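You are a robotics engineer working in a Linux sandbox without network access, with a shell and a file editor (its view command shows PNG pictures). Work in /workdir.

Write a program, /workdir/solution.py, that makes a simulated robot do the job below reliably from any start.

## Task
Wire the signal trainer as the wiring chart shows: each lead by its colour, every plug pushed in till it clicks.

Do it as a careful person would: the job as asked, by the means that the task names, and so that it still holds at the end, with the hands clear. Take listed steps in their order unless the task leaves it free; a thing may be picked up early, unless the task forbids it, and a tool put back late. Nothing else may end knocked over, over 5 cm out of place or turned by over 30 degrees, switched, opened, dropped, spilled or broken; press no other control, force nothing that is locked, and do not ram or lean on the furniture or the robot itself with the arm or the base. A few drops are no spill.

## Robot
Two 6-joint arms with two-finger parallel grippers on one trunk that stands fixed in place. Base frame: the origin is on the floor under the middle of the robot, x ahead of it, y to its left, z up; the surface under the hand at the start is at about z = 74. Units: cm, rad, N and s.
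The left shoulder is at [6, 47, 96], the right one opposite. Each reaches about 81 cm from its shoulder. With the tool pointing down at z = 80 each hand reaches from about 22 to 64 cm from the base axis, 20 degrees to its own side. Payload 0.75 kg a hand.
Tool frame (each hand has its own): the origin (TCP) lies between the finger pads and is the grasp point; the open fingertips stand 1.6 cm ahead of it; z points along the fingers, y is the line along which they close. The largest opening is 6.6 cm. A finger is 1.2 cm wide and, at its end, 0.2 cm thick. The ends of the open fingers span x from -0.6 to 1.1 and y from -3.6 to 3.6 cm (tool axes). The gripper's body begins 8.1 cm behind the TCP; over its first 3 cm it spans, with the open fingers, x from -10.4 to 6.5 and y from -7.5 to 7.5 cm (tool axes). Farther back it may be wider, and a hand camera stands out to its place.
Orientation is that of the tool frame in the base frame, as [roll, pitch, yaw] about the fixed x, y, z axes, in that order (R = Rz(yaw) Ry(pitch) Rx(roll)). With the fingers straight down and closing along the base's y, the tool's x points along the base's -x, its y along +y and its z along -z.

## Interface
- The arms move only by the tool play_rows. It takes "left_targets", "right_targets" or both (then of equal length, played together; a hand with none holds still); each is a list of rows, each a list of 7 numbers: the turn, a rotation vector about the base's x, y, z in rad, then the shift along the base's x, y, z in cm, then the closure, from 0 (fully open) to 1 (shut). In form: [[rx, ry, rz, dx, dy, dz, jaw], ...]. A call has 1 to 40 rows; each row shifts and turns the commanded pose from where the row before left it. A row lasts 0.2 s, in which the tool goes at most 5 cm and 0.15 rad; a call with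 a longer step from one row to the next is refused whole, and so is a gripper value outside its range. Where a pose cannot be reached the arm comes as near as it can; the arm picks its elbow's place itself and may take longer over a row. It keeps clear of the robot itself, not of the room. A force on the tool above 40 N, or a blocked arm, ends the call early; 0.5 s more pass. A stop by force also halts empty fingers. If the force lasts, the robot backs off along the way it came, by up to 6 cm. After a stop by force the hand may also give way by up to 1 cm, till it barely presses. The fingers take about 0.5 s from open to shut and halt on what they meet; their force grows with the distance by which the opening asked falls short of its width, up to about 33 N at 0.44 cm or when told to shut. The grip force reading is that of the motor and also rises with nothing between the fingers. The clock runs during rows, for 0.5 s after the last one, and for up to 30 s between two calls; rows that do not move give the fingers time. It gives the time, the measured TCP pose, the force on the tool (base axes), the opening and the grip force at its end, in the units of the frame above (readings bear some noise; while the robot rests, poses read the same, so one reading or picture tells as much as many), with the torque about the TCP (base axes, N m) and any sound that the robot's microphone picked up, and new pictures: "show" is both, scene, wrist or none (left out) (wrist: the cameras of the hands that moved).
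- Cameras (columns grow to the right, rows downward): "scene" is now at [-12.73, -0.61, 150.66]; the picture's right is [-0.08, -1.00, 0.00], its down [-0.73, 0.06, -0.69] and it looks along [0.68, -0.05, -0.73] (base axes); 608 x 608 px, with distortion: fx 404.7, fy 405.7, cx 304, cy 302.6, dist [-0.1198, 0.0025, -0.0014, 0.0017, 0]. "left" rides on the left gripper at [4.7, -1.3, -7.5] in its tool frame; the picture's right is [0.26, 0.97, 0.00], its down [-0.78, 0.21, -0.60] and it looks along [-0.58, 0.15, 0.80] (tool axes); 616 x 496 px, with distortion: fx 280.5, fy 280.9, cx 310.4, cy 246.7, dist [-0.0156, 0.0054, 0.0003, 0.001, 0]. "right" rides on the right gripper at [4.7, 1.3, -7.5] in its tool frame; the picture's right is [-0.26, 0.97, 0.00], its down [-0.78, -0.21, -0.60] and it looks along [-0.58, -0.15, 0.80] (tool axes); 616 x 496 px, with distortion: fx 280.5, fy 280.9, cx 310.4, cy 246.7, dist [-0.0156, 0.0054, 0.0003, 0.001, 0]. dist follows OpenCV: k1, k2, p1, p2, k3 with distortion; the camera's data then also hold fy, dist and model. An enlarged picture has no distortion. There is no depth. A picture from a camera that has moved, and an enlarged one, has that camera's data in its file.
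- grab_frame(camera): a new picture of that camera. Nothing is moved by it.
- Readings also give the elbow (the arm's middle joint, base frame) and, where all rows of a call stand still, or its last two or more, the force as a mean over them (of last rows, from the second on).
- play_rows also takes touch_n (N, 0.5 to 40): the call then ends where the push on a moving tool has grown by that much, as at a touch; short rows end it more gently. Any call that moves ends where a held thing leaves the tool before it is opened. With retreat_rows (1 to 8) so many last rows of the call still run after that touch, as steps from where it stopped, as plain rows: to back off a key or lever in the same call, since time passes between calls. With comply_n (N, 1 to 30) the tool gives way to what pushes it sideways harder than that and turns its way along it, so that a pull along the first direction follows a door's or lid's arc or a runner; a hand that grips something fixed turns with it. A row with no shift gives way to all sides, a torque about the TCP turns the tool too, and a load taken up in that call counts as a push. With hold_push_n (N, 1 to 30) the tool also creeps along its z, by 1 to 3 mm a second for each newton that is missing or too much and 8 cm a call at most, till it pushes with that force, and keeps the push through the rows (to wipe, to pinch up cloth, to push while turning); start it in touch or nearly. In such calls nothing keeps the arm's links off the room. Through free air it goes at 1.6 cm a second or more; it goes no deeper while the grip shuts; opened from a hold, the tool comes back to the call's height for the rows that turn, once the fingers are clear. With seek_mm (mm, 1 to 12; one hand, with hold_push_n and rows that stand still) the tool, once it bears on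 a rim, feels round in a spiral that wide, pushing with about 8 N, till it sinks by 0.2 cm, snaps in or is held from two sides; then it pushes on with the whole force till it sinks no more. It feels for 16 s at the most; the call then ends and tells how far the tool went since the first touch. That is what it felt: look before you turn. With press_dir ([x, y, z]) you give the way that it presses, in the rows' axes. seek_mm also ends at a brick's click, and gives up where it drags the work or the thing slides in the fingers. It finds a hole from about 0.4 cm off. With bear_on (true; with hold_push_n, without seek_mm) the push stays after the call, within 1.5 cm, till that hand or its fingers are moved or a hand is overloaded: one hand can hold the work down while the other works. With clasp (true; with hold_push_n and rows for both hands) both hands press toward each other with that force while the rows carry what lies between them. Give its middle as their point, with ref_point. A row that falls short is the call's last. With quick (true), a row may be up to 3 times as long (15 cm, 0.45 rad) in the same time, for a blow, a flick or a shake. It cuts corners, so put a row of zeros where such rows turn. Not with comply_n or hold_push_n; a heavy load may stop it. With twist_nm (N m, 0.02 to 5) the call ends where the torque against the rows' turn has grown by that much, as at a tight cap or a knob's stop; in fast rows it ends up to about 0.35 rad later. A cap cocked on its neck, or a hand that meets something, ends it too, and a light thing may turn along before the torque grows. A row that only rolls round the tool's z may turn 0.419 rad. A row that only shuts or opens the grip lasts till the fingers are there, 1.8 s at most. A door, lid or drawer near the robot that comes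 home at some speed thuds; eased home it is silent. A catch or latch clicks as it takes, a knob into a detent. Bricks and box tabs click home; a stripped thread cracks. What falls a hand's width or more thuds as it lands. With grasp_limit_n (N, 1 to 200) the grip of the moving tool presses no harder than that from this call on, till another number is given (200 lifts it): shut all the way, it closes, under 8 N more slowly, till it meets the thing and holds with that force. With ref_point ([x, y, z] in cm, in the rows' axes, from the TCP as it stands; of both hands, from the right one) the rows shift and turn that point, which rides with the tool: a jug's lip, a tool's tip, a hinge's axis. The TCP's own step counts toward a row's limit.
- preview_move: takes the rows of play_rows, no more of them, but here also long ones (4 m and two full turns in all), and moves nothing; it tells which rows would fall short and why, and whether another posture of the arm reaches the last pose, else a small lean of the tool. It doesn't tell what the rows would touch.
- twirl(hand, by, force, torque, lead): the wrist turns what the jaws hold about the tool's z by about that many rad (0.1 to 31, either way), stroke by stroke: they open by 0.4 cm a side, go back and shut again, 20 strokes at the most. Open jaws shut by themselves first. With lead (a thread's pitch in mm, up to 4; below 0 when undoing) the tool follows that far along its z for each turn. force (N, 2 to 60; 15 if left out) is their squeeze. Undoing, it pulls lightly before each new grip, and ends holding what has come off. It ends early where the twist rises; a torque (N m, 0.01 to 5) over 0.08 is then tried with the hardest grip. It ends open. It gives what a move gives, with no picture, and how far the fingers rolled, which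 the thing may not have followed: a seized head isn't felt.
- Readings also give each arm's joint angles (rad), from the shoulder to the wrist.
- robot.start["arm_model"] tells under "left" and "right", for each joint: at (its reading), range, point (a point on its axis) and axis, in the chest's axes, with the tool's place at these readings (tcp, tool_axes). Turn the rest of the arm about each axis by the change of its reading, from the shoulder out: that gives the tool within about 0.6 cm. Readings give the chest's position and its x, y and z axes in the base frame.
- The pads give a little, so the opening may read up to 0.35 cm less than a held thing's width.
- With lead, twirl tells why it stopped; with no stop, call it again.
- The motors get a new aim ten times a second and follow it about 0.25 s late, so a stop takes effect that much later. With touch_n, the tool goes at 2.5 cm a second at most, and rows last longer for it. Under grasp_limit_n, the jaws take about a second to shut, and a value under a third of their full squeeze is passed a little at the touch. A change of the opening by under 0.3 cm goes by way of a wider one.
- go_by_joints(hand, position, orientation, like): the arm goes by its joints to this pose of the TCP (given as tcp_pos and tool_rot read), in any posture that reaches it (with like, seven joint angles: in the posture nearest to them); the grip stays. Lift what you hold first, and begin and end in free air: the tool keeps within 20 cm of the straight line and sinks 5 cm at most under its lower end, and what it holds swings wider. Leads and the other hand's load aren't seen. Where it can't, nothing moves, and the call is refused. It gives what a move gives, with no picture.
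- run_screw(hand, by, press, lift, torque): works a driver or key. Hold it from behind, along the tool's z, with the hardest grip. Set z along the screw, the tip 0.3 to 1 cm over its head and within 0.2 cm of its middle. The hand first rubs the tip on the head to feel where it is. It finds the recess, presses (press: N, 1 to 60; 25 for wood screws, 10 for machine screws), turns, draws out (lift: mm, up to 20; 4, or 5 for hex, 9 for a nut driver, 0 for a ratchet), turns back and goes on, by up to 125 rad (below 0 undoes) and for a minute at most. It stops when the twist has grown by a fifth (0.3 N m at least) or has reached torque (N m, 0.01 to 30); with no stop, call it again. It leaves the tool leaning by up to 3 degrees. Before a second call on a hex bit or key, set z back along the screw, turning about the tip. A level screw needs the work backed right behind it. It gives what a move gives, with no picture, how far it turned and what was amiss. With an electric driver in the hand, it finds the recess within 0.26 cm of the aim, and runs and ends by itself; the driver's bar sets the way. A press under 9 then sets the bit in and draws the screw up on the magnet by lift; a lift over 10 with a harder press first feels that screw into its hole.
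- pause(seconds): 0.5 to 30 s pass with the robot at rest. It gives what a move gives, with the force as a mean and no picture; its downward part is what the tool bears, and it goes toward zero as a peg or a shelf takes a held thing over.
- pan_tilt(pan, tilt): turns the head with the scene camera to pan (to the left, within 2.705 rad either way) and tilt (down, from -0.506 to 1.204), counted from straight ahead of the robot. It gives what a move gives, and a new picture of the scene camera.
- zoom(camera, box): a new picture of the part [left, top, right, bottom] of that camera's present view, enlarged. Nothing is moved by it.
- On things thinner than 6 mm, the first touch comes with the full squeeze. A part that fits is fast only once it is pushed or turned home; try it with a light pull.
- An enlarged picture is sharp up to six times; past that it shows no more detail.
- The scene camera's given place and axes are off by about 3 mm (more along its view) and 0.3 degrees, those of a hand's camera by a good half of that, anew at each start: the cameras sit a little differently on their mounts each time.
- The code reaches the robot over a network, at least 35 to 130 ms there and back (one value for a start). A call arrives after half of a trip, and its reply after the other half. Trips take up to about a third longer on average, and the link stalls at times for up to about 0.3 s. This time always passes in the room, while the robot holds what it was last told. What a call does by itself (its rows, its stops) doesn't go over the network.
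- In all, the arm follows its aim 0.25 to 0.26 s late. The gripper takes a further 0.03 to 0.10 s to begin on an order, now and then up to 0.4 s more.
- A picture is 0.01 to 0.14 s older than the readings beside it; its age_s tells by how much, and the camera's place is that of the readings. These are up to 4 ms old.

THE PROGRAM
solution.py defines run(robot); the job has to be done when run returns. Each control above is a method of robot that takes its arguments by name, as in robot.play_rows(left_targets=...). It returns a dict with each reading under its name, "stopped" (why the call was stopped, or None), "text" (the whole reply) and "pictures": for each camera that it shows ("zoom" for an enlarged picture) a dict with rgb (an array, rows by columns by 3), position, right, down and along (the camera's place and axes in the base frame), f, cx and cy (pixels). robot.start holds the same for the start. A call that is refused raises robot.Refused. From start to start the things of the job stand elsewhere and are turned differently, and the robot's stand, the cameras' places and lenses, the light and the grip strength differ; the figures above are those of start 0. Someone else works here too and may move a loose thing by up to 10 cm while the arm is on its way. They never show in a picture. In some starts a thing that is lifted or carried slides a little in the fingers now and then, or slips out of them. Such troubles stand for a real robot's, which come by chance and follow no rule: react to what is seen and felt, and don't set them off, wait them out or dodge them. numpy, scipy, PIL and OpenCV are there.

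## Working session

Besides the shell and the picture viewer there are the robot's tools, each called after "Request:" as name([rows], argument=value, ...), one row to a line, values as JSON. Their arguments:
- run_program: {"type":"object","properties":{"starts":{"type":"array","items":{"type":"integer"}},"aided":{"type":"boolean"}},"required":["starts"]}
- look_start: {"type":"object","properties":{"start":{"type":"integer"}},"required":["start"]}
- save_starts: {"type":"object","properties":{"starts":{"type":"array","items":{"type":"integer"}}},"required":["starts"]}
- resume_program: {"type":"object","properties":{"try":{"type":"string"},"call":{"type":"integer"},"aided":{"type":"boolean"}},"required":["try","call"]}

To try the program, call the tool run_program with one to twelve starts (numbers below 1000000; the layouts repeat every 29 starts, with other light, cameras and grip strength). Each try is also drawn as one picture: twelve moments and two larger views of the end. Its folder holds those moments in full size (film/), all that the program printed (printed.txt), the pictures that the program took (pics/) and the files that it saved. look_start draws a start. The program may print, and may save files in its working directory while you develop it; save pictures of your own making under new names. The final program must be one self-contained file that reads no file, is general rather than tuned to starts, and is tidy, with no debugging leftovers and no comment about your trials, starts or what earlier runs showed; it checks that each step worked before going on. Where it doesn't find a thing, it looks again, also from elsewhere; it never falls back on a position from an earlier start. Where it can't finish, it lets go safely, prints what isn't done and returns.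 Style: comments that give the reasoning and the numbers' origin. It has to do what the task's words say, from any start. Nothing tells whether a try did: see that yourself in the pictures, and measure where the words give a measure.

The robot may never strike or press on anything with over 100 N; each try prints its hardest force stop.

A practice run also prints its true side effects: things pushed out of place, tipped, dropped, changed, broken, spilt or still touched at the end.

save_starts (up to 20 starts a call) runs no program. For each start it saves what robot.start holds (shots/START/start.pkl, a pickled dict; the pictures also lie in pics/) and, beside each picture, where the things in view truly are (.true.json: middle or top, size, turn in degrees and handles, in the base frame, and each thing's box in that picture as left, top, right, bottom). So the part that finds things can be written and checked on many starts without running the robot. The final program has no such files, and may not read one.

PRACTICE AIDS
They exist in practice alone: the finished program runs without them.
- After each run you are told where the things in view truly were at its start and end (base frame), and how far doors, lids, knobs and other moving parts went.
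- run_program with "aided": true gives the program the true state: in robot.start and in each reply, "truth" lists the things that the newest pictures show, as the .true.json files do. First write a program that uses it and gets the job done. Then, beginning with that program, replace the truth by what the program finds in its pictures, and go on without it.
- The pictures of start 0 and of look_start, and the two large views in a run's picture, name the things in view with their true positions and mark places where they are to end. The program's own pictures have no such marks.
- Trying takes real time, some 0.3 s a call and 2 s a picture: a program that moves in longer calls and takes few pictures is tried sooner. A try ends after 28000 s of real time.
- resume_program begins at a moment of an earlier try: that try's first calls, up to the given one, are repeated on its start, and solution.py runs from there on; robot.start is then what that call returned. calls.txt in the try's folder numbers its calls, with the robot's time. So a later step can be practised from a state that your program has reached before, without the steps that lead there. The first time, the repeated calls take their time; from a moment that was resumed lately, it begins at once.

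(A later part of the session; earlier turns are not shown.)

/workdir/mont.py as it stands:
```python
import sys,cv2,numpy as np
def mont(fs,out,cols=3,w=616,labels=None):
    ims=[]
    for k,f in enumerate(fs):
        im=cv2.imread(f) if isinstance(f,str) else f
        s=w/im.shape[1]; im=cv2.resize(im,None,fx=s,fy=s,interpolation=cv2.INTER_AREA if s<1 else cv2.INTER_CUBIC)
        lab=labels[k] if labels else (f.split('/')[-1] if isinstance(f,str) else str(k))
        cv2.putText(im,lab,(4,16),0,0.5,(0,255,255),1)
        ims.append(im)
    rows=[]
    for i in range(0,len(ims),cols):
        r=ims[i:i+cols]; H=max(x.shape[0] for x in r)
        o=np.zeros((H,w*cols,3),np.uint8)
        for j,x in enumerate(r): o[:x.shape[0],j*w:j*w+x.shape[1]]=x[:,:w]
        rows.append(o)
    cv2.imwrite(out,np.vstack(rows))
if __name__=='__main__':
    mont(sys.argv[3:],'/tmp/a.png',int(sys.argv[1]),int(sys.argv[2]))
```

Request:
run_program(starts=[281,310,339,152,181,153,171,159,160,149])

```text
start 281: the program ran to its end; ended at 891 s after 572 calls; force stops 0; side effects: none; picture: runs/024_start281/film.png
truly, at the start (base frame, cm): yellow lead middle [30.0, -0.9, 74.4]; yellow plug middle [27.5, 20.7, 74.6], turned -21.0 degrees; yellow plug middle [31.6, -22.5, 74.6], turned -166.0 degrees; black lead middle [32.0, 12.7, 74.4]; black plug middle [30.1, 34.5, 74.6], turned -167.0 degrees; black plug middle [32.1, -9.1, 74.6], turned 40.0 degrees; red lead middle [36.2, 4.8, 74.3]; red plug middle [36.9, 26.8, 74.6], turned -95.0 degrees; red plug middle [35.2, -17.1, 74.6], turned -54.0 degrees; green lead middle [45.7, 18.6, 74.3]; green plug middle [42.1, 40.2, 74.6], turned -48.0 degrees; green plug middle [48.8, -3.2, 74.6], turned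 -47.0 degrees; blue lead middle [51.6, 7.9, 74.3]; blue plug middle [52.0, 29.9, 74.6], turned 74.0 degrees; blue plug middle [50.0, -14.2, 74.6], turned 108.0 degrees; flat card box lid flap middle [40.5, 47.2, 74.1], turned to 0.0 degrees (shut 90.0, open 0.0)
truly, at the end (base frame, cm): yellow lead middle [41.1, 15.6, 75.8]; yellow plug middle [52.4, 20.7, 77.6], turned 93.0 degrees; yellow plug middle [52.5, 14.3, 77.6], turned -76.0 degrees; black lead middle [40.7, -12.5, 75.9]; black plug middle [52.5, -14.9, 77.6], turned -98.0 degrees; black plug middle [52.5, -8.5, 77.6], turned -91.0 degrees; red lead middle [42.0, 20.8, 75.7]; red plug middle [52.4, 9.8, 77.6], turned -93.0 degrees; red plug middle [52.5, 33.1, 77.6], turned -89.0 degrees; green lead middle [44.3, -13.3, 76.0]; green plug middle [52.5, 0.5, 77.6], turned -88.0 degrees; green plug middle [52.4, -21.1, 77.6], turned 92.0 degrees; blue lead middle [41.7, 15.3, 75.7]; blue plug middle [52.4, 5.3, 77.6], turned -91.0 degrees; blue plug middle [52.4, 26.9, 77.6], turned -86.0 degrees; silencer middle [32.0, -50.5, 77.4], turned 90.0 degrees
truly, parts that move: flat card box lid flap turns from 90 (shut) to 0 (open) degrees: 0 at the start, 0 to 0 on the way, 0 at the end
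All leads are wired.

start 310: the program ran to its end; ended at 1026 s after 637 calls; force stops 0; side effects: none; picture: runs/024_start310/film.png
truly, at the start (base frame, cm): yellow lead middle [30.0, -0.8, 74.4]; yellow plug middle [27.4, 20.7, 74.6], turned -21.0 degrees; yellow plug middle [31.6, -22.5, 74.6], turned -166.0 degrees; black lead middle [32.0, 12.8, 74.4]; black plug middle [30.1, 34.5, 74.6], turned -166.0 degrees; black plug middle [32.1, -9.1, 74.6], turned 40.0 degrees; red lead middle [36.2, 4.8, 74.3]; red plug middle [36.9, 26.8, 74.6], turned -95.0 degrees; red plug middle [35.2, -17.1, 74.6], turned -54.0 degrees; green lead middle [45.7, 18.6, 74.3]; green plug middle [42.0, 40.3, 74.6], turned -48.0 degrees; green plug middle [48.8, -3.2, 74.6], turned -47.0 degrees; blue lead middle [51.6, 7.9, 74.3]; blue plug middle [52.0, 30.0, 74.6], turned 74.0 degrees; blue plug middle [50.0, -14.1, 74.6], turned 108.0 degrees; flat card box lid flap middle [40.5, 47.2, 74.1], turned to 0.0 degrees (shut 90.0, open 0.0)
truly, at the end (base frame, cm): yellow lead middle [41.2, 15.4, 75.9]; yellow plug middle [52.5, 20.7, 77.6], turned 92.0 degrees; yellow plug middle [52.5, 14.3, 77.6], turned -82.0 degrees; black lead middle [40.7, -12.5, 75.8]; black plug middle [52.5, -14.9, 77.6], turned 135.0 degrees; black plug middle [52.5, -8.5, 77.6], turned -90.0 degrees; red lead middle [42.0, 20.4, 76.1]; red plug middle [52.5, 9.8, 77.6], turned -86.0 degrees; red plug middle [52.5, 33.1, 77.6], turned -89.0 degrees; green lead middle [44.1, -13.2, 76.1]; green plug middle [52.5, 0.5, 77.6], turned -89.0 degrees; green plug middle [52.5, -21.1, 77.6], turned 88.0 degrees; blue lead middle [41.8, 15.3, 75.6]; blue plug middle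 [52.5, 5.3, 77.6], turned -89.0 degrees; blue plug middle [52.5, 26.9, 77.6], turned -90.0 degrees; silencer middle [32.0, -50.5, 77.4], turned 90.0 degrees
truly, parts that move: flat card box lid flap turns from 90 (shut) to 0 (open) degrees: 0 at the start, 0 to 0 on the way, 0 at the end
Setback: the left hand was stopped: stopped in row 13 (left hand): the arm was blocked (hand on something outside); the commanded pose is now the measured one.
The red plug has come out of its socket.
All leads are wired.

start 339: the program ran to its end; ended at 852 s after 547 calls; force stops 0; side effects: none; picture: runs/024_start339/film.png
truly, at the start (base frame, cm): yellow lead middle [30.0, -0.9, 74.4]; yellow plug middle [27.5, 20.7, 74.6], turned -21.0 degrees; yellow plug middle [31.6, -22.5, 74.6], turned -166.0 degrees; black lead middle [32.0, 12.7, 74.4]; black plug middle [30.1, 34.5, 74.6], turned -167.0 degrees; black plug middle [32.1, -9.1, 74.6], turned 40.0 degrees; red lead middle [36.2, 4.8, 74.3]; red plug middle [36.9, 26.8, 74.6], turned -95.0 degrees; red plug middle [35.2, -17.1, 74.6], turned -54.0 degrees; green lead middle [45.7, 18.6, 74.3]; green plug middle [42.1, 40.2, 74.6], turned -48.0 degrees; green plug middle [48.8, -3.2, 74.6], turned -47.0 degrees; blue lead middle [51.6, 7.9, 74.3]; blue plug middle [52.0, 29.9, 74.6], turned 74.0 degrees; blue plug middle [50.0, -14.2, 74.6], turned 108.0 degrees; solenoid coil middle [37.7, -34.8, 76.1], turned -93.0 degrees
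truly, at the end (base frame, cm): yellow lead middle [41.1, 15.6, 75.8]; yellow plug middle [52.5, 20.7, 77.6], turned 96.0 degrees; yellow plug middle [52.4, 14.3, 77.6], turned -138.0 degrees; black lead middle [40.7, -12.5, 75.9]; black plug middle [52.5, -14.9, 77.6], turned -97.0 degrees; black plug middle [52.5, -8.5, 77.6], turned -88.0 degrees; red lead middle [42.0, 20.8, 75.7]; red plug middle [52.5, 9.8, 77.6], turned -86.0 degrees; red plug middle [52.4, 33.1, 77.6], turned -89.0 degrees; green lead middle [44.5, -13.4, 76.0]; green plug middle [52.5, 0.5, 77.6], turned -89.0 degrees; green plug middle [52.5, -21.1, 77.6], turned 86.0 degrees; blue lead middle [41.7, 15.3, 75.7]; blue plug middle [52.5, 5.3, 77.6], turned -91.0 degrees; blue plug middle [52.4, 26.9, 77.6], turned -86.0 degrees; silencer middle [32.0, -50.5, 77.4], turned 90.0 degrees
truly, parts that move: flat card box lid flap turns from 90 (shut) to 0 (open) degrees: 0 at the start, 0 to 0 on the way, 0 at the end
All leads are wired.

start 152: the program ran to its end; ended at 753 s after 488 calls; force stops 0; side effects: none; picture: runs/024_start152/film.png
truly, at the start (base frame, cm): yellow lead middle [24.5, 12.2, 74.3]; yellow plug middle [23.5, 34.2, 74.6], turned -47.0 degrees; yellow plug middle [25.1, -9.8, 74.6], turned -50.0 degrees; black lead middle [34.4, 9.3, 74.3]; black plug middle [35.8, 31.3, 74.6], turned 26.0 degrees; black plug middle [32.8, -12.6, 74.7], turned -93.0 degrees; red lead middle [33.0, -5.5, 74.4]; red plug middle [34.4, 16.4, 74.7], turned -95.0 degrees; red plug middle [31.5, -27.4, 74.6], turned -36.0 degrees; green lead middle [41.6, -2.9, 74.3]; green plug middle [42.4, 19.1, 74.6], turned -66.0 degrees; green plug middle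 [40.4, -24.8, 74.6], turned -63.0 degrees; blue lead middle [46.3, -8.6, 74.3]; blue plug middle [45.5, 13.4, 74.6], turned -61.0 degrees; blue plug middle [46.7, -30.6, 74.6], turned -65.0 degrees; solenoid coil middle [37.7, -39.8, 76.1], turned -93.0 degrees
truly, at the end (base frame, cm): yellow lead middle [40.9, 11.1, 75.8]; yellow plug middle [52.5, 15.7, 77.6], turned 59.0 degrees; yellow plug middle [52.5, 9.3, 77.6], turned 88.0 degrees; black lead middle [40.6, -17.3, 75.9]; black plug middle [52.4, -19.9, 77.6], turned -99.0 degrees; black plug middle [52.5, -13.5, 77.6], turned 77.0 degrees; red lead middle [42.0, 15.9, 75.8]; red plug middle [52.5, 4.8, 77.6], turned -90.0 degrees; red plug middle [52.5, 28.1, 77.6], turned -86.0 degrees; green lead middle [41.7, -15.1, 75.9]; green plug middle [52.5, -26.1, 77.6], turned 90.0 degrees; green plug middle [52.5, -4.5, 77.6], turned -89.0 degrees; blue lead middle [41.7, 10.4, 75.7]; blue plug middle [52.4, 0.3, 77.6], turned -90.0 degrees; blue plug middle [52.5, 21.9, 77.6], turned -89.0 degrees; solenoid coil middle [37.7, -39.8, 76.1], turned -93.0 degrees
truly, parts that move: flat card box right lid wing turns from 90 (shut) to 0 (open) degrees: 0 at the start, 0 to 0 on the way, 0 at the end; flat card box lid flap turns from 90 (shut) to 0 (open) degrees: 0 at the start, 0 to 0 on the way, 0 at the end
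All leads are wired.

start 181: the program ran to its end; ended at 845 s after 566 calls; force stops 0; side effects: none; picture: runs/024_start181/film.png
truly, at the start (base frame, cm): yellow lead middle [24.5, 12.2, 74.3]; yellow plug middle [23.5, 34.1, 74.6], turned -47.0 degrees; yellow plug middle [25.1, -9.8, 74.6], turned -50.0 degrees; black lead middle [34.4, 9.3, 74.3]; black plug middle [35.8, 31.2, 74.6], turned 26.0 degrees; black plug middle [32.8, -12.7, 74.7], turned -93.0 degrees; red lead middle [33.0, -5.5, 74.4]; red plug middle [34.4, 16.4, 74.7], turned -95.0 degrees; red plug middle [31.5, -27.4, 74.6], turned -36.0 degrees; green lead middle [41.6, -2.9, 74.3]; green plug middle [42.4, 19.1, 74.6], turned -66.0 degrees; green plug middle [40.4, -24.9, 74.6], turned -63.0 degrees; blue lead middle [46.3, -8.6, 74.3]; blue plug middle [45.5, 13.4, 74.6], turned -61.0 degrees; blue plug middle [46.7, -30.6, 74.6], turned -65.0 degrees; flat card box lid flap middle [40.5, 42.2, 74.1], turned to 0.0 degrees (shut 90.0, open 0.0)
truly, at the end (base frame, cm): yellow lead middle [40.8, 11.3, 75.9]; yellow plug middle [52.4, 15.7, 77.6], turned 82.0 degrees; yellow plug middle [52.5, 9.3, 77.6], turned 96.0 degrees; black lead middle [40.7, -17.6, 75.9]; black plug middle [52.5, -19.9, 77.6], turned -103.0 degrees; black plug middle [52.5, -13.5, 77.6], turned -27.0 degrees; red lead middle [42.0, 15.8, 76.0]; red plug middle [52.5, 4.8, 77.6], turned -89.0 degrees; red plug middle [52.5, 28.1, 77.6], turned 90.0 degrees; green lead middle [41.7, -16.0, 75.7]; green plug middle [52.5, -26.1, 77.6], turned -95.0 degrees; green plug middle [52.5, -4.5, 77.6], turned -89.0 degrees; blue lead middle [41.8, 10.4, 75.6]; blue plug middle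 [52.5, 0.3, 77.6], turned -90.0 degrees; blue plug middle [52.5, 21.9, 77.6], turned -92.0 degrees; solenoid coil middle [37.7, -39.8, 76.1], turned -93.0 degrees
truly, parts that move: flat card box lid flap turns from 90 (shut) to 0 (open) degrees: 0 at the start, 0 to 0 on the way, 0 at the end; flat card box right lid wing turns from 90 (shut) to 0 (open) degrees: 0 at the start, 0 to 0 on the way, 0 at the end
All leads are wired.

start 153: the program ran to its end; ended at 807 s after 522 calls; force stops 0; side effects: none; picture: runs/024_start153/film.png
truly, at the start (base frame, cm): yellow lead middle [29.4, 1.0, 74.4]; yellow plug middle [27.7, 22.8, 74.7], turned -84.0 degrees; yellow plug middle [30.5, -21.0, 74.6], turned 28.0 degrees; black lead middle [28.5, 16.0, 74.3]; black plug middle [26.1, 37.8, 74.6], turned -4.0 degrees; black plug middle [30.6, -5.9, 74.7], turned -83.0 degrees; red lead middle [37.8, 10.2, 74.3]; red plug middle [38.0, 32.2, 74.6], turned -94.0 degrees; red plug middle [37.3, -11.8, 74.6], turned -52.0 degrees; green lead middle [42.6, 5.0, 74.3]; green plug middle [42.0, 27.0, 74.6], turned -62.0 degrees; green plug middle [42.8, -17.0, 74.6], turned -59.0 degrees; blue lead middle [50.4, 2.9, 74.3]; blue plug middle [50.5, 24.9, 74.6], turned -63.0 degrees; blue plug middle [50.0, -19.1, 74.6], turned -67.0 degrees; solenoid coil middle [37.7, -34.8, 76.1], turned -93.0 degrees
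truly, at the end (base frame, cm): yellow lead middle [40.7, 16.1, 76.1]; yellow plug middle [52.5, 14.3, 77.6], turned 89.0 degrees; yellow plug middle [52.5, 20.7, 77.6], turned 90.0 degrees; black lead middle [40.6, -12.2, 75.9]; black plug middle [52.5, -14.9, 77.6], turned -175.0 degrees; black plug middle [52.5, -8.5, 77.6], turned -91.0 degrees; red lead middle [42.0, 20.8, 75.8]; red plug middle [52.5, 9.8, 77.6], turned -92.0 degrees; red plug middle [52.5, 33.1, 77.6], turned -88.0 degrees; green lead middle [41.7, -10.7, 75.7]; green plug middle [52.4, -21.1, 77.6], turned -95.0 degrees; green plug middle [52.5, 0.5, 77.6], turned -90.0 degrees; blue lead middle [41.8, 15.4, 75.7]; blue plug middle [52.5, 5.3, 77.6], turned -87.0 degrees; blue plug middle [52.5, 26.9, 77.6], turned -89.0 degrees; silencer middle [32.0, -50.5, 77.4], turned 90.0 degrees
truly, parts that move: flat card box lid flap turns from 90 (shut) to 0 (open) degrees: 0 at the start, 0 to 0 on the way, 0 at the end
All leads are wired.

start 171: the program ran to its end; ended at 852 s after 553 calls; force stops 0; side effects: none; picture: runs/024_start171/film.png
truly, at the start (base frame, cm): yellow lead middle [29.7, 6.9, 74.3]; yellow plug middle [30.6, 28.6, 74.6], turned -62.0 degrees; yellow plug middle [28.0, -14.8, 74.6], turned -73.0 degrees; black lead middle [29.2, 0.2, 74.4]; black plug middle [26.1, 22.0, 74.6], turned -10.0 degrees; black plug middle [32.7, -21.5, 74.6], turned -111.0 degrees; red lead middle [44.4, -13.6, 74.4]; red plug middle [38.4, 7.1, 74.7], turned -65.0 degrees; red plug middle [46.8, -35.3, 74.6], turned -40.0 degrees; green lead middle [42.2, -3.8, 74.3]; green plug middle [41.5, 18.0, 74.6], turned -65.0 degrees; green plug middle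 [42.2, -25.6, 74.6], turned -75.0 degrees; blue lead middle [49.9, 6.2, 74.3]; blue plug middle [52.9, 28.0, 74.6], turned -55.0 degrees; blue plug middle [46.6, -15.5, 74.6], turned -44.0 degrees; flat card box lid flap middle [40.5, 37.2, 74.1], turned to 0.0 degrees (shut 90.0, open 0.0)
truly, at the end (base frame, cm): yellow lead middle [41.7, 11.2, 76.2]; yellow plug middle [52.5, 4.3, 77.6], turned -88.0 degrees; yellow plug middle [52.5, 10.7, 77.6], turned 93.0 degrees; black lead middle [40.9, -23.2, 75.6]; black plug middle [52.5, -24.9, 77.6], turned -83.0 degrees; black plug middle [52.5, -18.5, 77.6], turned 96.0 degrees; red lead middle [43.3, 12.8, 76.2]; red plug middle [52.5, 23.1, 77.6], turned 92.0 degrees; red plug middle [52.4, -0.2, 77.6], turned -91.0 degrees; green lead middle [41.7, -20.7, 76.0]; green plug middle [52.4, -31.1, 77.6], turned -92.0 degrees; green plug middle [52.5, -9.5, 77.6], turned -90.0 degrees; blue lead middle [41.8, 5.4, 75.6]; blue plug middle [52.5, -4.7, 77.6], turned -90.0 degrees; blue plug middle [52.5, 16.9, 77.6], turned -90.0 degrees; flat card box right lid wing middle [29.7, 46.7, 74.1], turned to 0.0 degrees (shut 90.0, open 0.0)
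truly, parts that move: flat card box lid flap turns from 90 (shut) to 0 (open) degrees: 0 at the start, 0 to 0 on the way, 0 at the end; flat card box right lid wing turns from 90 (shut) to 0 (open) degrees: 0 at the start, 0 to 0 on the way, 0 at the end
All leads are wired.

start 159: the program ran to its end; ended at 739 s after 486 calls; force stops 0; side effects: none; picture: runs/024_start159/film.png
truly, at the start (base frame, cm): yellow lead middle [24.0, 10.8, 74.3]; yellow plug middle [24.3, 32.8, 74.6], turned -51.0 degrees; yellow plug middle [23.3, -11.1, 74.6], turned -53.0 degrees; black lead middle [43.4, -7.3, 74.3]; black plug middle [44.6, 14.6, 74.6], turned -27.0 degrees; black plug middle [42.0, -29.2, 74.6], turned -91.0 degrees; red lead middle [33.8, -3.1, 74.3]; red plug middle [33.1, 18.9, 74.6], turned -92.0 degrees; red plug middle [34.1, -25.1, 74.6], turned -50.0 degrees; green lead middle [43.0, 10.2, 74.3]; green plug middle [42.6, 32.1, 74.6], turned -33.0 degrees; green plug middle [46.6, -11.2, 74.7], turned -71.0 degrees; blue lead middle [49.8, 10.4, 74.3]; blue plug middle [49.7, 32.4, 74.6], turned -62.0 degrees; blue plug middle [49.6, -11.6, 74.6], turned -67.0 degrees; solenoid coil middle [37.7, -39.8, 76.1], turned -93.0 degrees
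truly, at the end (base frame, cm): yellow lead middle [40.8, 11.1, 75.9]; yellow plug middle [52.5, 9.3, 77.6], turned -90.0 degrees; yellow plug middle [52.5, 15.7, 77.6], turned -82.0 degrees; black lead middle [40.6, -17.5, 75.8]; black plug middle [52.5, -19.9, 77.6], turned -100.0 degrees; black plug middle [52.5, -13.5, 77.6], turned -84.0 degrees; red lead middle [42.0, 16.0, 75.8]; red plug middle [52.5, 4.8, 77.6], turned -91.0 degrees; red plug middle [52.5, 28.1, 77.6], turned -86.0 degrees; green lead middle [41.7, -16.1, 75.7]; green plug middle [52.5, -26.1, 77.6], turned -90.0 degrees; green plug middle [52.4, -4.5, 77.6], turned -90.0 degrees; blue lead middle [41.7, 10.5, 75.7]; blue plug middle [52.5, 0.3, 77.6], turned -90.0 degrees; blue plug middle [52.5, 21.9, 77.6], turned -87.0 degrees; solenoid coil middle [37.7, -39.8, 76.1], turned -93.0 degrees
truly, parts that move: flat card box right lid wing turns from 90 (shut) to 0 (open) degrees: 0 at the start, 0 to 0 on the way, 0 at the end; flat card box lid flap turns from 90 (shut) to 0 (open) degrees: 0 at the start, 0 to 0 on the way, 0 at the end
Setback: the yellow plug does not show where it should.
All leads are wired.

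start 160: the program ran to its end; ended at 910 s after 580 calls; force stops 0; side effects: none; picture: runs/024_start160/film.png
truly, at the start (base frame, cm): yellow lead middle [30.5, 0.5, 74.3]; yellow plug middle [26.0, 21.8, 74.6], turned 13.0 degrees; yellow plug middle [31.9, -21.4, 74.6], turned -53.0 degrees; black lead middle [29.1, 14.4, 74.4]; black plug middle [33.0, 35.4, 74.6], turned -137.0 degrees; black plug middle [27.4, -6.4, 74.6], turned -163.0 degrees; red lead middle [37.4, 2.3, 74.3]; red plug middle [37.2, 24.3, 74.6], turned -93.0 degrees; red plug middle [37.3, -19.7, 74.6], turned -51.0 degrees; green lead middle [45.7, 12.7, 74.3]; green plug middle [51.4, 34.0, 74.6], turned 94.0 degrees; green plug middle [39.8, -8.5, 74.6], turned -64.0 degrees; blue lead middle [49.3, 4.4, 74.3]; blue plug middle [48.5, 26.3, 74.7], turned -89.0 degrees; blue plug middle [49.7, -17.6, 74.6], turned -27.0 degrees; solenoid coil middle [37.7, -34.8, 76.1], turned -93.0 degrees
truly, at the end (base frame, cm): yellow lead middle [40.7, 16.1, 76.1]; yellow plug middle [52.5, 14.3, 77.6], turned 33.0 degrees; yellow plug middle [52.4, 20.7, 77.6], turned 89.0 degrees; black lead middle [40.8, -13.0, 75.9]; black plug middle [52.5, -14.9, 77.6], turned -96.0 degrees; black plug middle [52.5, -8.5, 77.6], turned -91.0 degrees; red lead middle [42.1, 20.9, 75.8]; red plug middle [52.5, 9.8, 77.6], turned -91.0 degrees; red plug middle [52.5, 33.1, 77.6], turned -88.0 degrees; green lead middle [41.8, -10.8, 75.6]; green plug middle [52.5, 0.5, 77.6], turned 90.0 degrees; green plug middle [52.5, -21.1, 77.6], turned 95.0 degrees; blue lead middle [41.7, 15.3, 75.7]; blue plug middle [52.4, 5.3, 77.6], turned -90.0 degrees; blue plug middle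 [52.4, 26.9, 77.6], turned -90.0 degrees; silencer middle [32.0, -50.5, 77.4], turned 90.0 degrees
truly, parts that move: flat card box lid flap turns from 90 (shut) to 0 (open) degrees: 0 at the start, 0 to 0 on the way, 0 at the end
All leads are wired.

start 149: the program ran to its end; ended at 819 s after 555 calls; force stops 0; side effects: none; picture: runs/024_start149/film.png
truly, at the start (base frame, cm): yellow lead middle [24.3, 6.7, 74.3]; yellow plug middle [22.4, 28.6, 74.6], turned -45.0 degrees; yellow plug middle [25.9, -15.2, 74.6], turned -48.0 degrees; black lead middle [29.8, -2.5, 74.3]; black plug middle [31.6, 19.4, 74.6], turned -68.0 degrees; black plug middle [27.8, -24.4, 74.6], turned -65.0 degrees; red lead middle [46.9, -3.2, 74.3]; red plug middle [45.0, 18.6, 74.6], turned 160.0 degrees; red plug middle [48.2, -25.1, 74.6], turned -52.0 degrees; green lead middle [47.3, 11.9, 74.4]; green plug middle [52.8, 33.1, 74.6], turned -170.0 degrees; green plug middle [42.2, -9.3, 74.6], turned -8.0 degrees; blue lead middle [47.4, 17.2, 74.5]; blue plug middle [49.3, 39.0, 74.6], turned -168.0 degrees; blue plug middle [48.8, -4.7, 74.6], turned -39.0 degrees; solenoid coil middle [37.7, -34.8, 76.1], turned -93.0 degrees
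truly, at the end (base frame, cm): yellow lead middle [40.7, 16.1, 76.1]; yellow plug middle [52.5, 14.3, 77.6], turned 91.0 degrees; yellow plug middle [52.5, 20.7, 77.6], turned 90.0 degrees; black lead middle [40.6, -12.2, 75.7]; black plug middle [52.5, -14.9, 77.5], turned -75.0 degrees; black plug middle [52.5, -8.5, 77.6], turned -91.0 degrees; red lead middle [42.1, 20.8, 75.7]; red plug middle [52.5, 9.8, 77.6], turned -88.0 degrees; red plug middle [52.5, 33.1, 77.6], turned -89.0 degrees; green lead middle [41.8, -10.8, 75.6]; green plug middle [52.5, -21.1, 77.6], turned -94.0 degrees; green plug middle [52.5, 0.5, 77.6], turned -90.0 degrees; blue lead middle [41.8, 15.4, 75.7]; blue plug middle [52.5, 5.3, 77.6], turned -90.0 degrees; blue plug middle [52.5, 26.9, 77.6], turned -88.0 degrees; silencer middle [32.0, -50.5, 77.4], turned 90.0 degrees
truly, parts that move: flat card box lid flap turns from 90 (shut) to 0 (open) degrees: 0 at the start, 0 to 0 on the way, 0 at the end
All leads are wired.
```

```bash
cd /workdir && ls && wc -l src/* && grep -E "PLAN|SETBACK|HEARD" runs/024_start310/trace.txt | cut -c1-220
```

```text
bl.py
build.py
col.py
dev.py
ed.py
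exp_base.py
faults.py
final_preview.txt
fr.py
fr2.py
fr3.py
g1.py
helpers.py
kin.py
lib.py
mont.py
pics
runs
sc.py
shots
solution.py
src
src_012
src_015
src_017
src_018
src_019
src_021
src_024
start0
t1.py
t10.py
t11.py
t12.py
t13.py
t14.py
t15.py
t16.py
t17.py
t18.py
t19.py
t2.py
t20.py
t21.py
t22.py
t23.py
t24.py
t25.py
t26.py
t27.py
t28.py
t29.py
t3.py
t30.py
t31.py
t32.py
t33.py
t34.py
t35.py
t36.py
t37.py
t38.py
t39.py
t4.py
t40.py
t41.py
t42.py
t43.py
t44.py
t45.py
t46.py
t47.py
t48.py
t49.py
t5.py
t50.py
t51.py
t52.py
t53.py
t54.py
t55.py
t56.py
t57.py
t6.py
t7.py
t8.py
t9.py
tr.py
trace.txt
undef.py
v.py
x1.py
x2.py
xcases.py
xdraw.py
  184 src/a_geom.py
  116 src/b_shape.py
  155 src/c_bench.py
  210 src/d_trainer.py
   90 src/e_near.py
  182 src/f_arm.py
  359 src/g_plan.py
  450 src/h_job.py
 1746 total
[11] PLAN Relay blue [53.   29.88 74.65] 90.0 left [1.   0.   0.35 0.   0.  ] cost 3.16 [42.02 17.69 74.65] 34.1 0.0
[37] PLAN Direct blue [42.38 22.12 74.65] 90.0 left [1.   0.49 0.   0.   0.  ] cost 0.92 5 0.26
[80] PLAN Relay blue [36.62 29.62 74.65] 60.0 left [ 0.   0.   0.  -3.5  0. ] cost 2.48 [42.02 16.99 74.65] 34.1 0.0
[107] PLAN Direct blue [42.62 17.   74.65] 30.0 left [1.   0.49 0.   0.   0.  ] cost 0.35 1 -0.17
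[152] PLAN Direct red [37.5  26.75 74.65] 90.0 left [1.   0.49 0.   0.   0.  ] cost 1.0 4 0.09
[197] PLAN Direct red [35.25 31.   74.65] 60.0 left [1.   0.49 0.   0.   0.  ] cost 0.75 0 -0.26
[237] PLAN Direct green [43.   40.12 74.65] 100.0 left [1.   0.49 0.   0.   0.  ] cost 10.21 6 0.35
[287] PLAN Relay green [41.62 29.   74.65] 50.0 left [1.   0.49 0.   0.   0.  ] cost 8.73 [39.91 -6.4  74.65] -6.0 0.31
[301] SETBACK the left hand was stopped: stopped in row 13 (left hand): the arm was blocked (hand on something outside); the commanded pose is now the measured one
[302] HEARD pop
[312] PLAN Direct red [46.   37.38 74.65] 20.0 left [ 1.    0.49 -0.17  0.    0.  ] cost 1.5 0 -0.26
[353] PLAN Relay green [37.   30.38 74.65] 60.0 left [0.   0.49 0.   0.   0.  ] cost 3.29 [39.91 -6.4  74.65] -6.0 0.31
[379] PLAN Direct green [40.5  -5.75 74.65] -20.0 right [1.   0.49 0.   0.   0.  ] cost 0.41 10 0.09
[424] PLAN Relay yellow [ 32.25 -22.88  74.65] -80.0 right [1.   0.26 0.   0.   0.  ] cost 2.9 [37.96  4.31 74.65] 5.5 -0.31
[451] PLAN Direct yellow [38.75  3.62 74.65] 40.0 left [1.   0.49 0.17 0.   0.  ] cost 0.74 3 0.0
[497] PLAN Direct yellow [40.25 33.38 74.65] 50.0 left [1.   0.49 0.   0.   0.  ] cost 0.18 2 -0.09
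[542] PLAN Direct black [32.5  -8.5  74.65] -70.0 right [ 1.    0.49 -0.17  0.    0.  ] cost 1.81 8 -0.17
[593] PLAN Direct black [ 27.75 -11.75  74.65] -70.0 right [1.   0.49 0.17 0.   0.  ] cost 0.46 9 0.0
```

```bash
cd /workdir && grep -E "PLAN|SETBACK|HEARD" runs/024_start159/trace.txt | cut -c1-220; cat tr.py t29.py sc.py v.py
```

```text
[11] PLAN Direct blue [49.75 32.25 74.65] 90.0 left [1.   0.49 0.35 0.   0.  ] cost 2.22 5 0.35
[57] PLAN Direct blue [37.5  32.12 74.65] 70.0 left [1.   0.49 0.   0.   0.  ] cost 0.18 1 -0.17
[98] PLAN Direct green [ 46.62 -10.75  74.65] -70.0 right [ 1.    0.49 -0.17  0.    0.  ] cost 3.16 6 -0.26
[146] PLAN Direct green [ 37.62 -25.88  74.65] -50.0 right [1.   0.49 0.   0.   0.  ] cost 0.4 10 0.17
[191] PLAN Direct black [ 42.12 -29.    74.65] -90.0 right [1.   0.49 0.   0.   0.  ] cost 1.42 8 0.0
[236] PLAN Direct black [ 31.   -22.75  74.65] -50.0 right [1.   0.49 0.17 0.   0.  ] cost 0.36 9 0.09
[279] PLAN Direct red [33.25 18.75 74.65] 90.0 left [1.   0.49 0.   0.   0.  ] cost 0.89 4 0.17
[325] PLAN Direct red [37.12 35.12 74.65] 70.0 left [1.   0.49 0.   0.   0.  ] cost 0.45 0 -0.17
[369] PLAN Direct yellow [24.38 32.75 74.65] 90.0 left [ 1.    0.49 -0.35  0.    0.  ] cost 1.23 3 0.09
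[414] PLAN Direct yellow [28.5  31.   74.65] 70.0 left [ 1.    0.49 -0.17  0.    0.  ] cost 0.28 2 -0.09
[431] SETBACK the yellow plug does not show where it should
[443] PLAN Direct yellow [29.75 23.75 74.65] 70.0 left [1.   0.49 0.   0.   0.  ] cost 0.03 2 -0.09
import sys,re
run,a,b=sys.argv[1],int(sys.argv[2]),int(sys.argv[3])
for l in open(f'/workdir/runs/{run}/trace.txt'):
    m=re.match(r'\[(\d+)\]',l)
    if m and a<=int(m[1])<=b and not re.search('lower|seated',l): print(re.sub(r' +',' ',l.rstrip())[:170])
from v import *
import sys
L=load(sys.argv[1]); a,b=int(sys.argv[2]),int(sys.argv[3])
for i in range(a,b+1):
    n,k,r=L[i]
    if n!='play_rows': print(i,n); continue
    s='left' if 'left_targets' in k else 'right'; R=np.array(k[s+'_targets'])
    print(i,s,len(R),'sum',R[:,:6].sum(0).round(2),'ask',round(6.6*(1-R[-1,6]),2),'at',r[s+'_tcp_pos'],'open',r[s+'_opening'],r[s+'_gripper_force'],'F',r[s+'_ft_force'],(r['stopped'] or '')[:40])
# top views (bench map from the head pictures) before each plan, and at the end: sc.py COLS RUN[:i,j] ...
from v import *
from lib import *
import sys
cols=int(sys.argv[1]); ims=[];names=[]
for arg in sys.argv[2:]:
    run,*want=arg.split(':'); want=[int(a) for a in want[0].split(',')] if want else []
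    L=load(run); T=[l.rstrip() for l in open(f'runs/{run}/trace.txt') if l.startswith('[')]
    S=[j for j in range(10,len(L)) if L[j][0]=='zoom' and L[j][1]['camera']=='scene' and L[j-1][0]=='zoom' and L[j-1][1]['camera']=='scene' and (j+1==len(L) or L[j+1][0]!='zoom')]
    for n,i in enumerate(S):
        if want and n not in want and n-len(S) not in want: continue
        plan=[m for m in T if 'PLAN' in m and int(m[1:m.index(']')])>=i][:1]
        y,x=np.meshgrid(-np.arange(-48,48,0.13),-np.arange(-57,-20,0.13)); P=np.stack([x,y,np.full_like(x,LYING)],-1)
        im=np.zeros(P.shape,np.uint8)
        for j in (i-1,i):
            c,s=Picture(pic(L,j)).sample(P); im[s]=c[s]
        im=np.ascontiguousarray(im[...,::-1])
        if plan: cv2.putText(im,' '.join(plan[0].split()[2:11]),(60,280),0,0.55,(0,255,255),1)
        ims.append(im); names.append(f'{run[9:]}:{i}')
mont(ims,'/tmp/a.png',cols,{1:738,2:738,3:600,4:470,5:390}[cols],names)
import pickle,sys,cv2,numpy as np
from mont import mont
def load(run):
    import glob
    L=[]
    for f in sorted(glob.glob(f'/workdir/runs/{run}/log*.pkl')):
        with open(f,'rb') as h:
            while True:
                try: L+=pickle.load(h)
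                except (EOFError,pickle.UnpicklingError): break
    return L
def pic(L,i,c=None):
    P=L[i][2]['pictures']; p=dict(P[c] if c else list(P.values())[0])
    if isinstance(p['rgb'],bytes): p['rgb']=cv2.imdecode(np.frombuffer(p['rgb'],np.uint8),1)
    return p
if __name__=='__main__':
    L=load(sys.argv[1]); cols=int(sys.argv[2]); w=int(sys.argv[3])
    idx=[int(a) for a in sys.argv[4:]]
    mont([np.ascontiguousarray(pic(L,i)['rgb'][...,::-1]) for i in idx],'/tmp/a.png',cols,w,[str(i) for i in idx])
```

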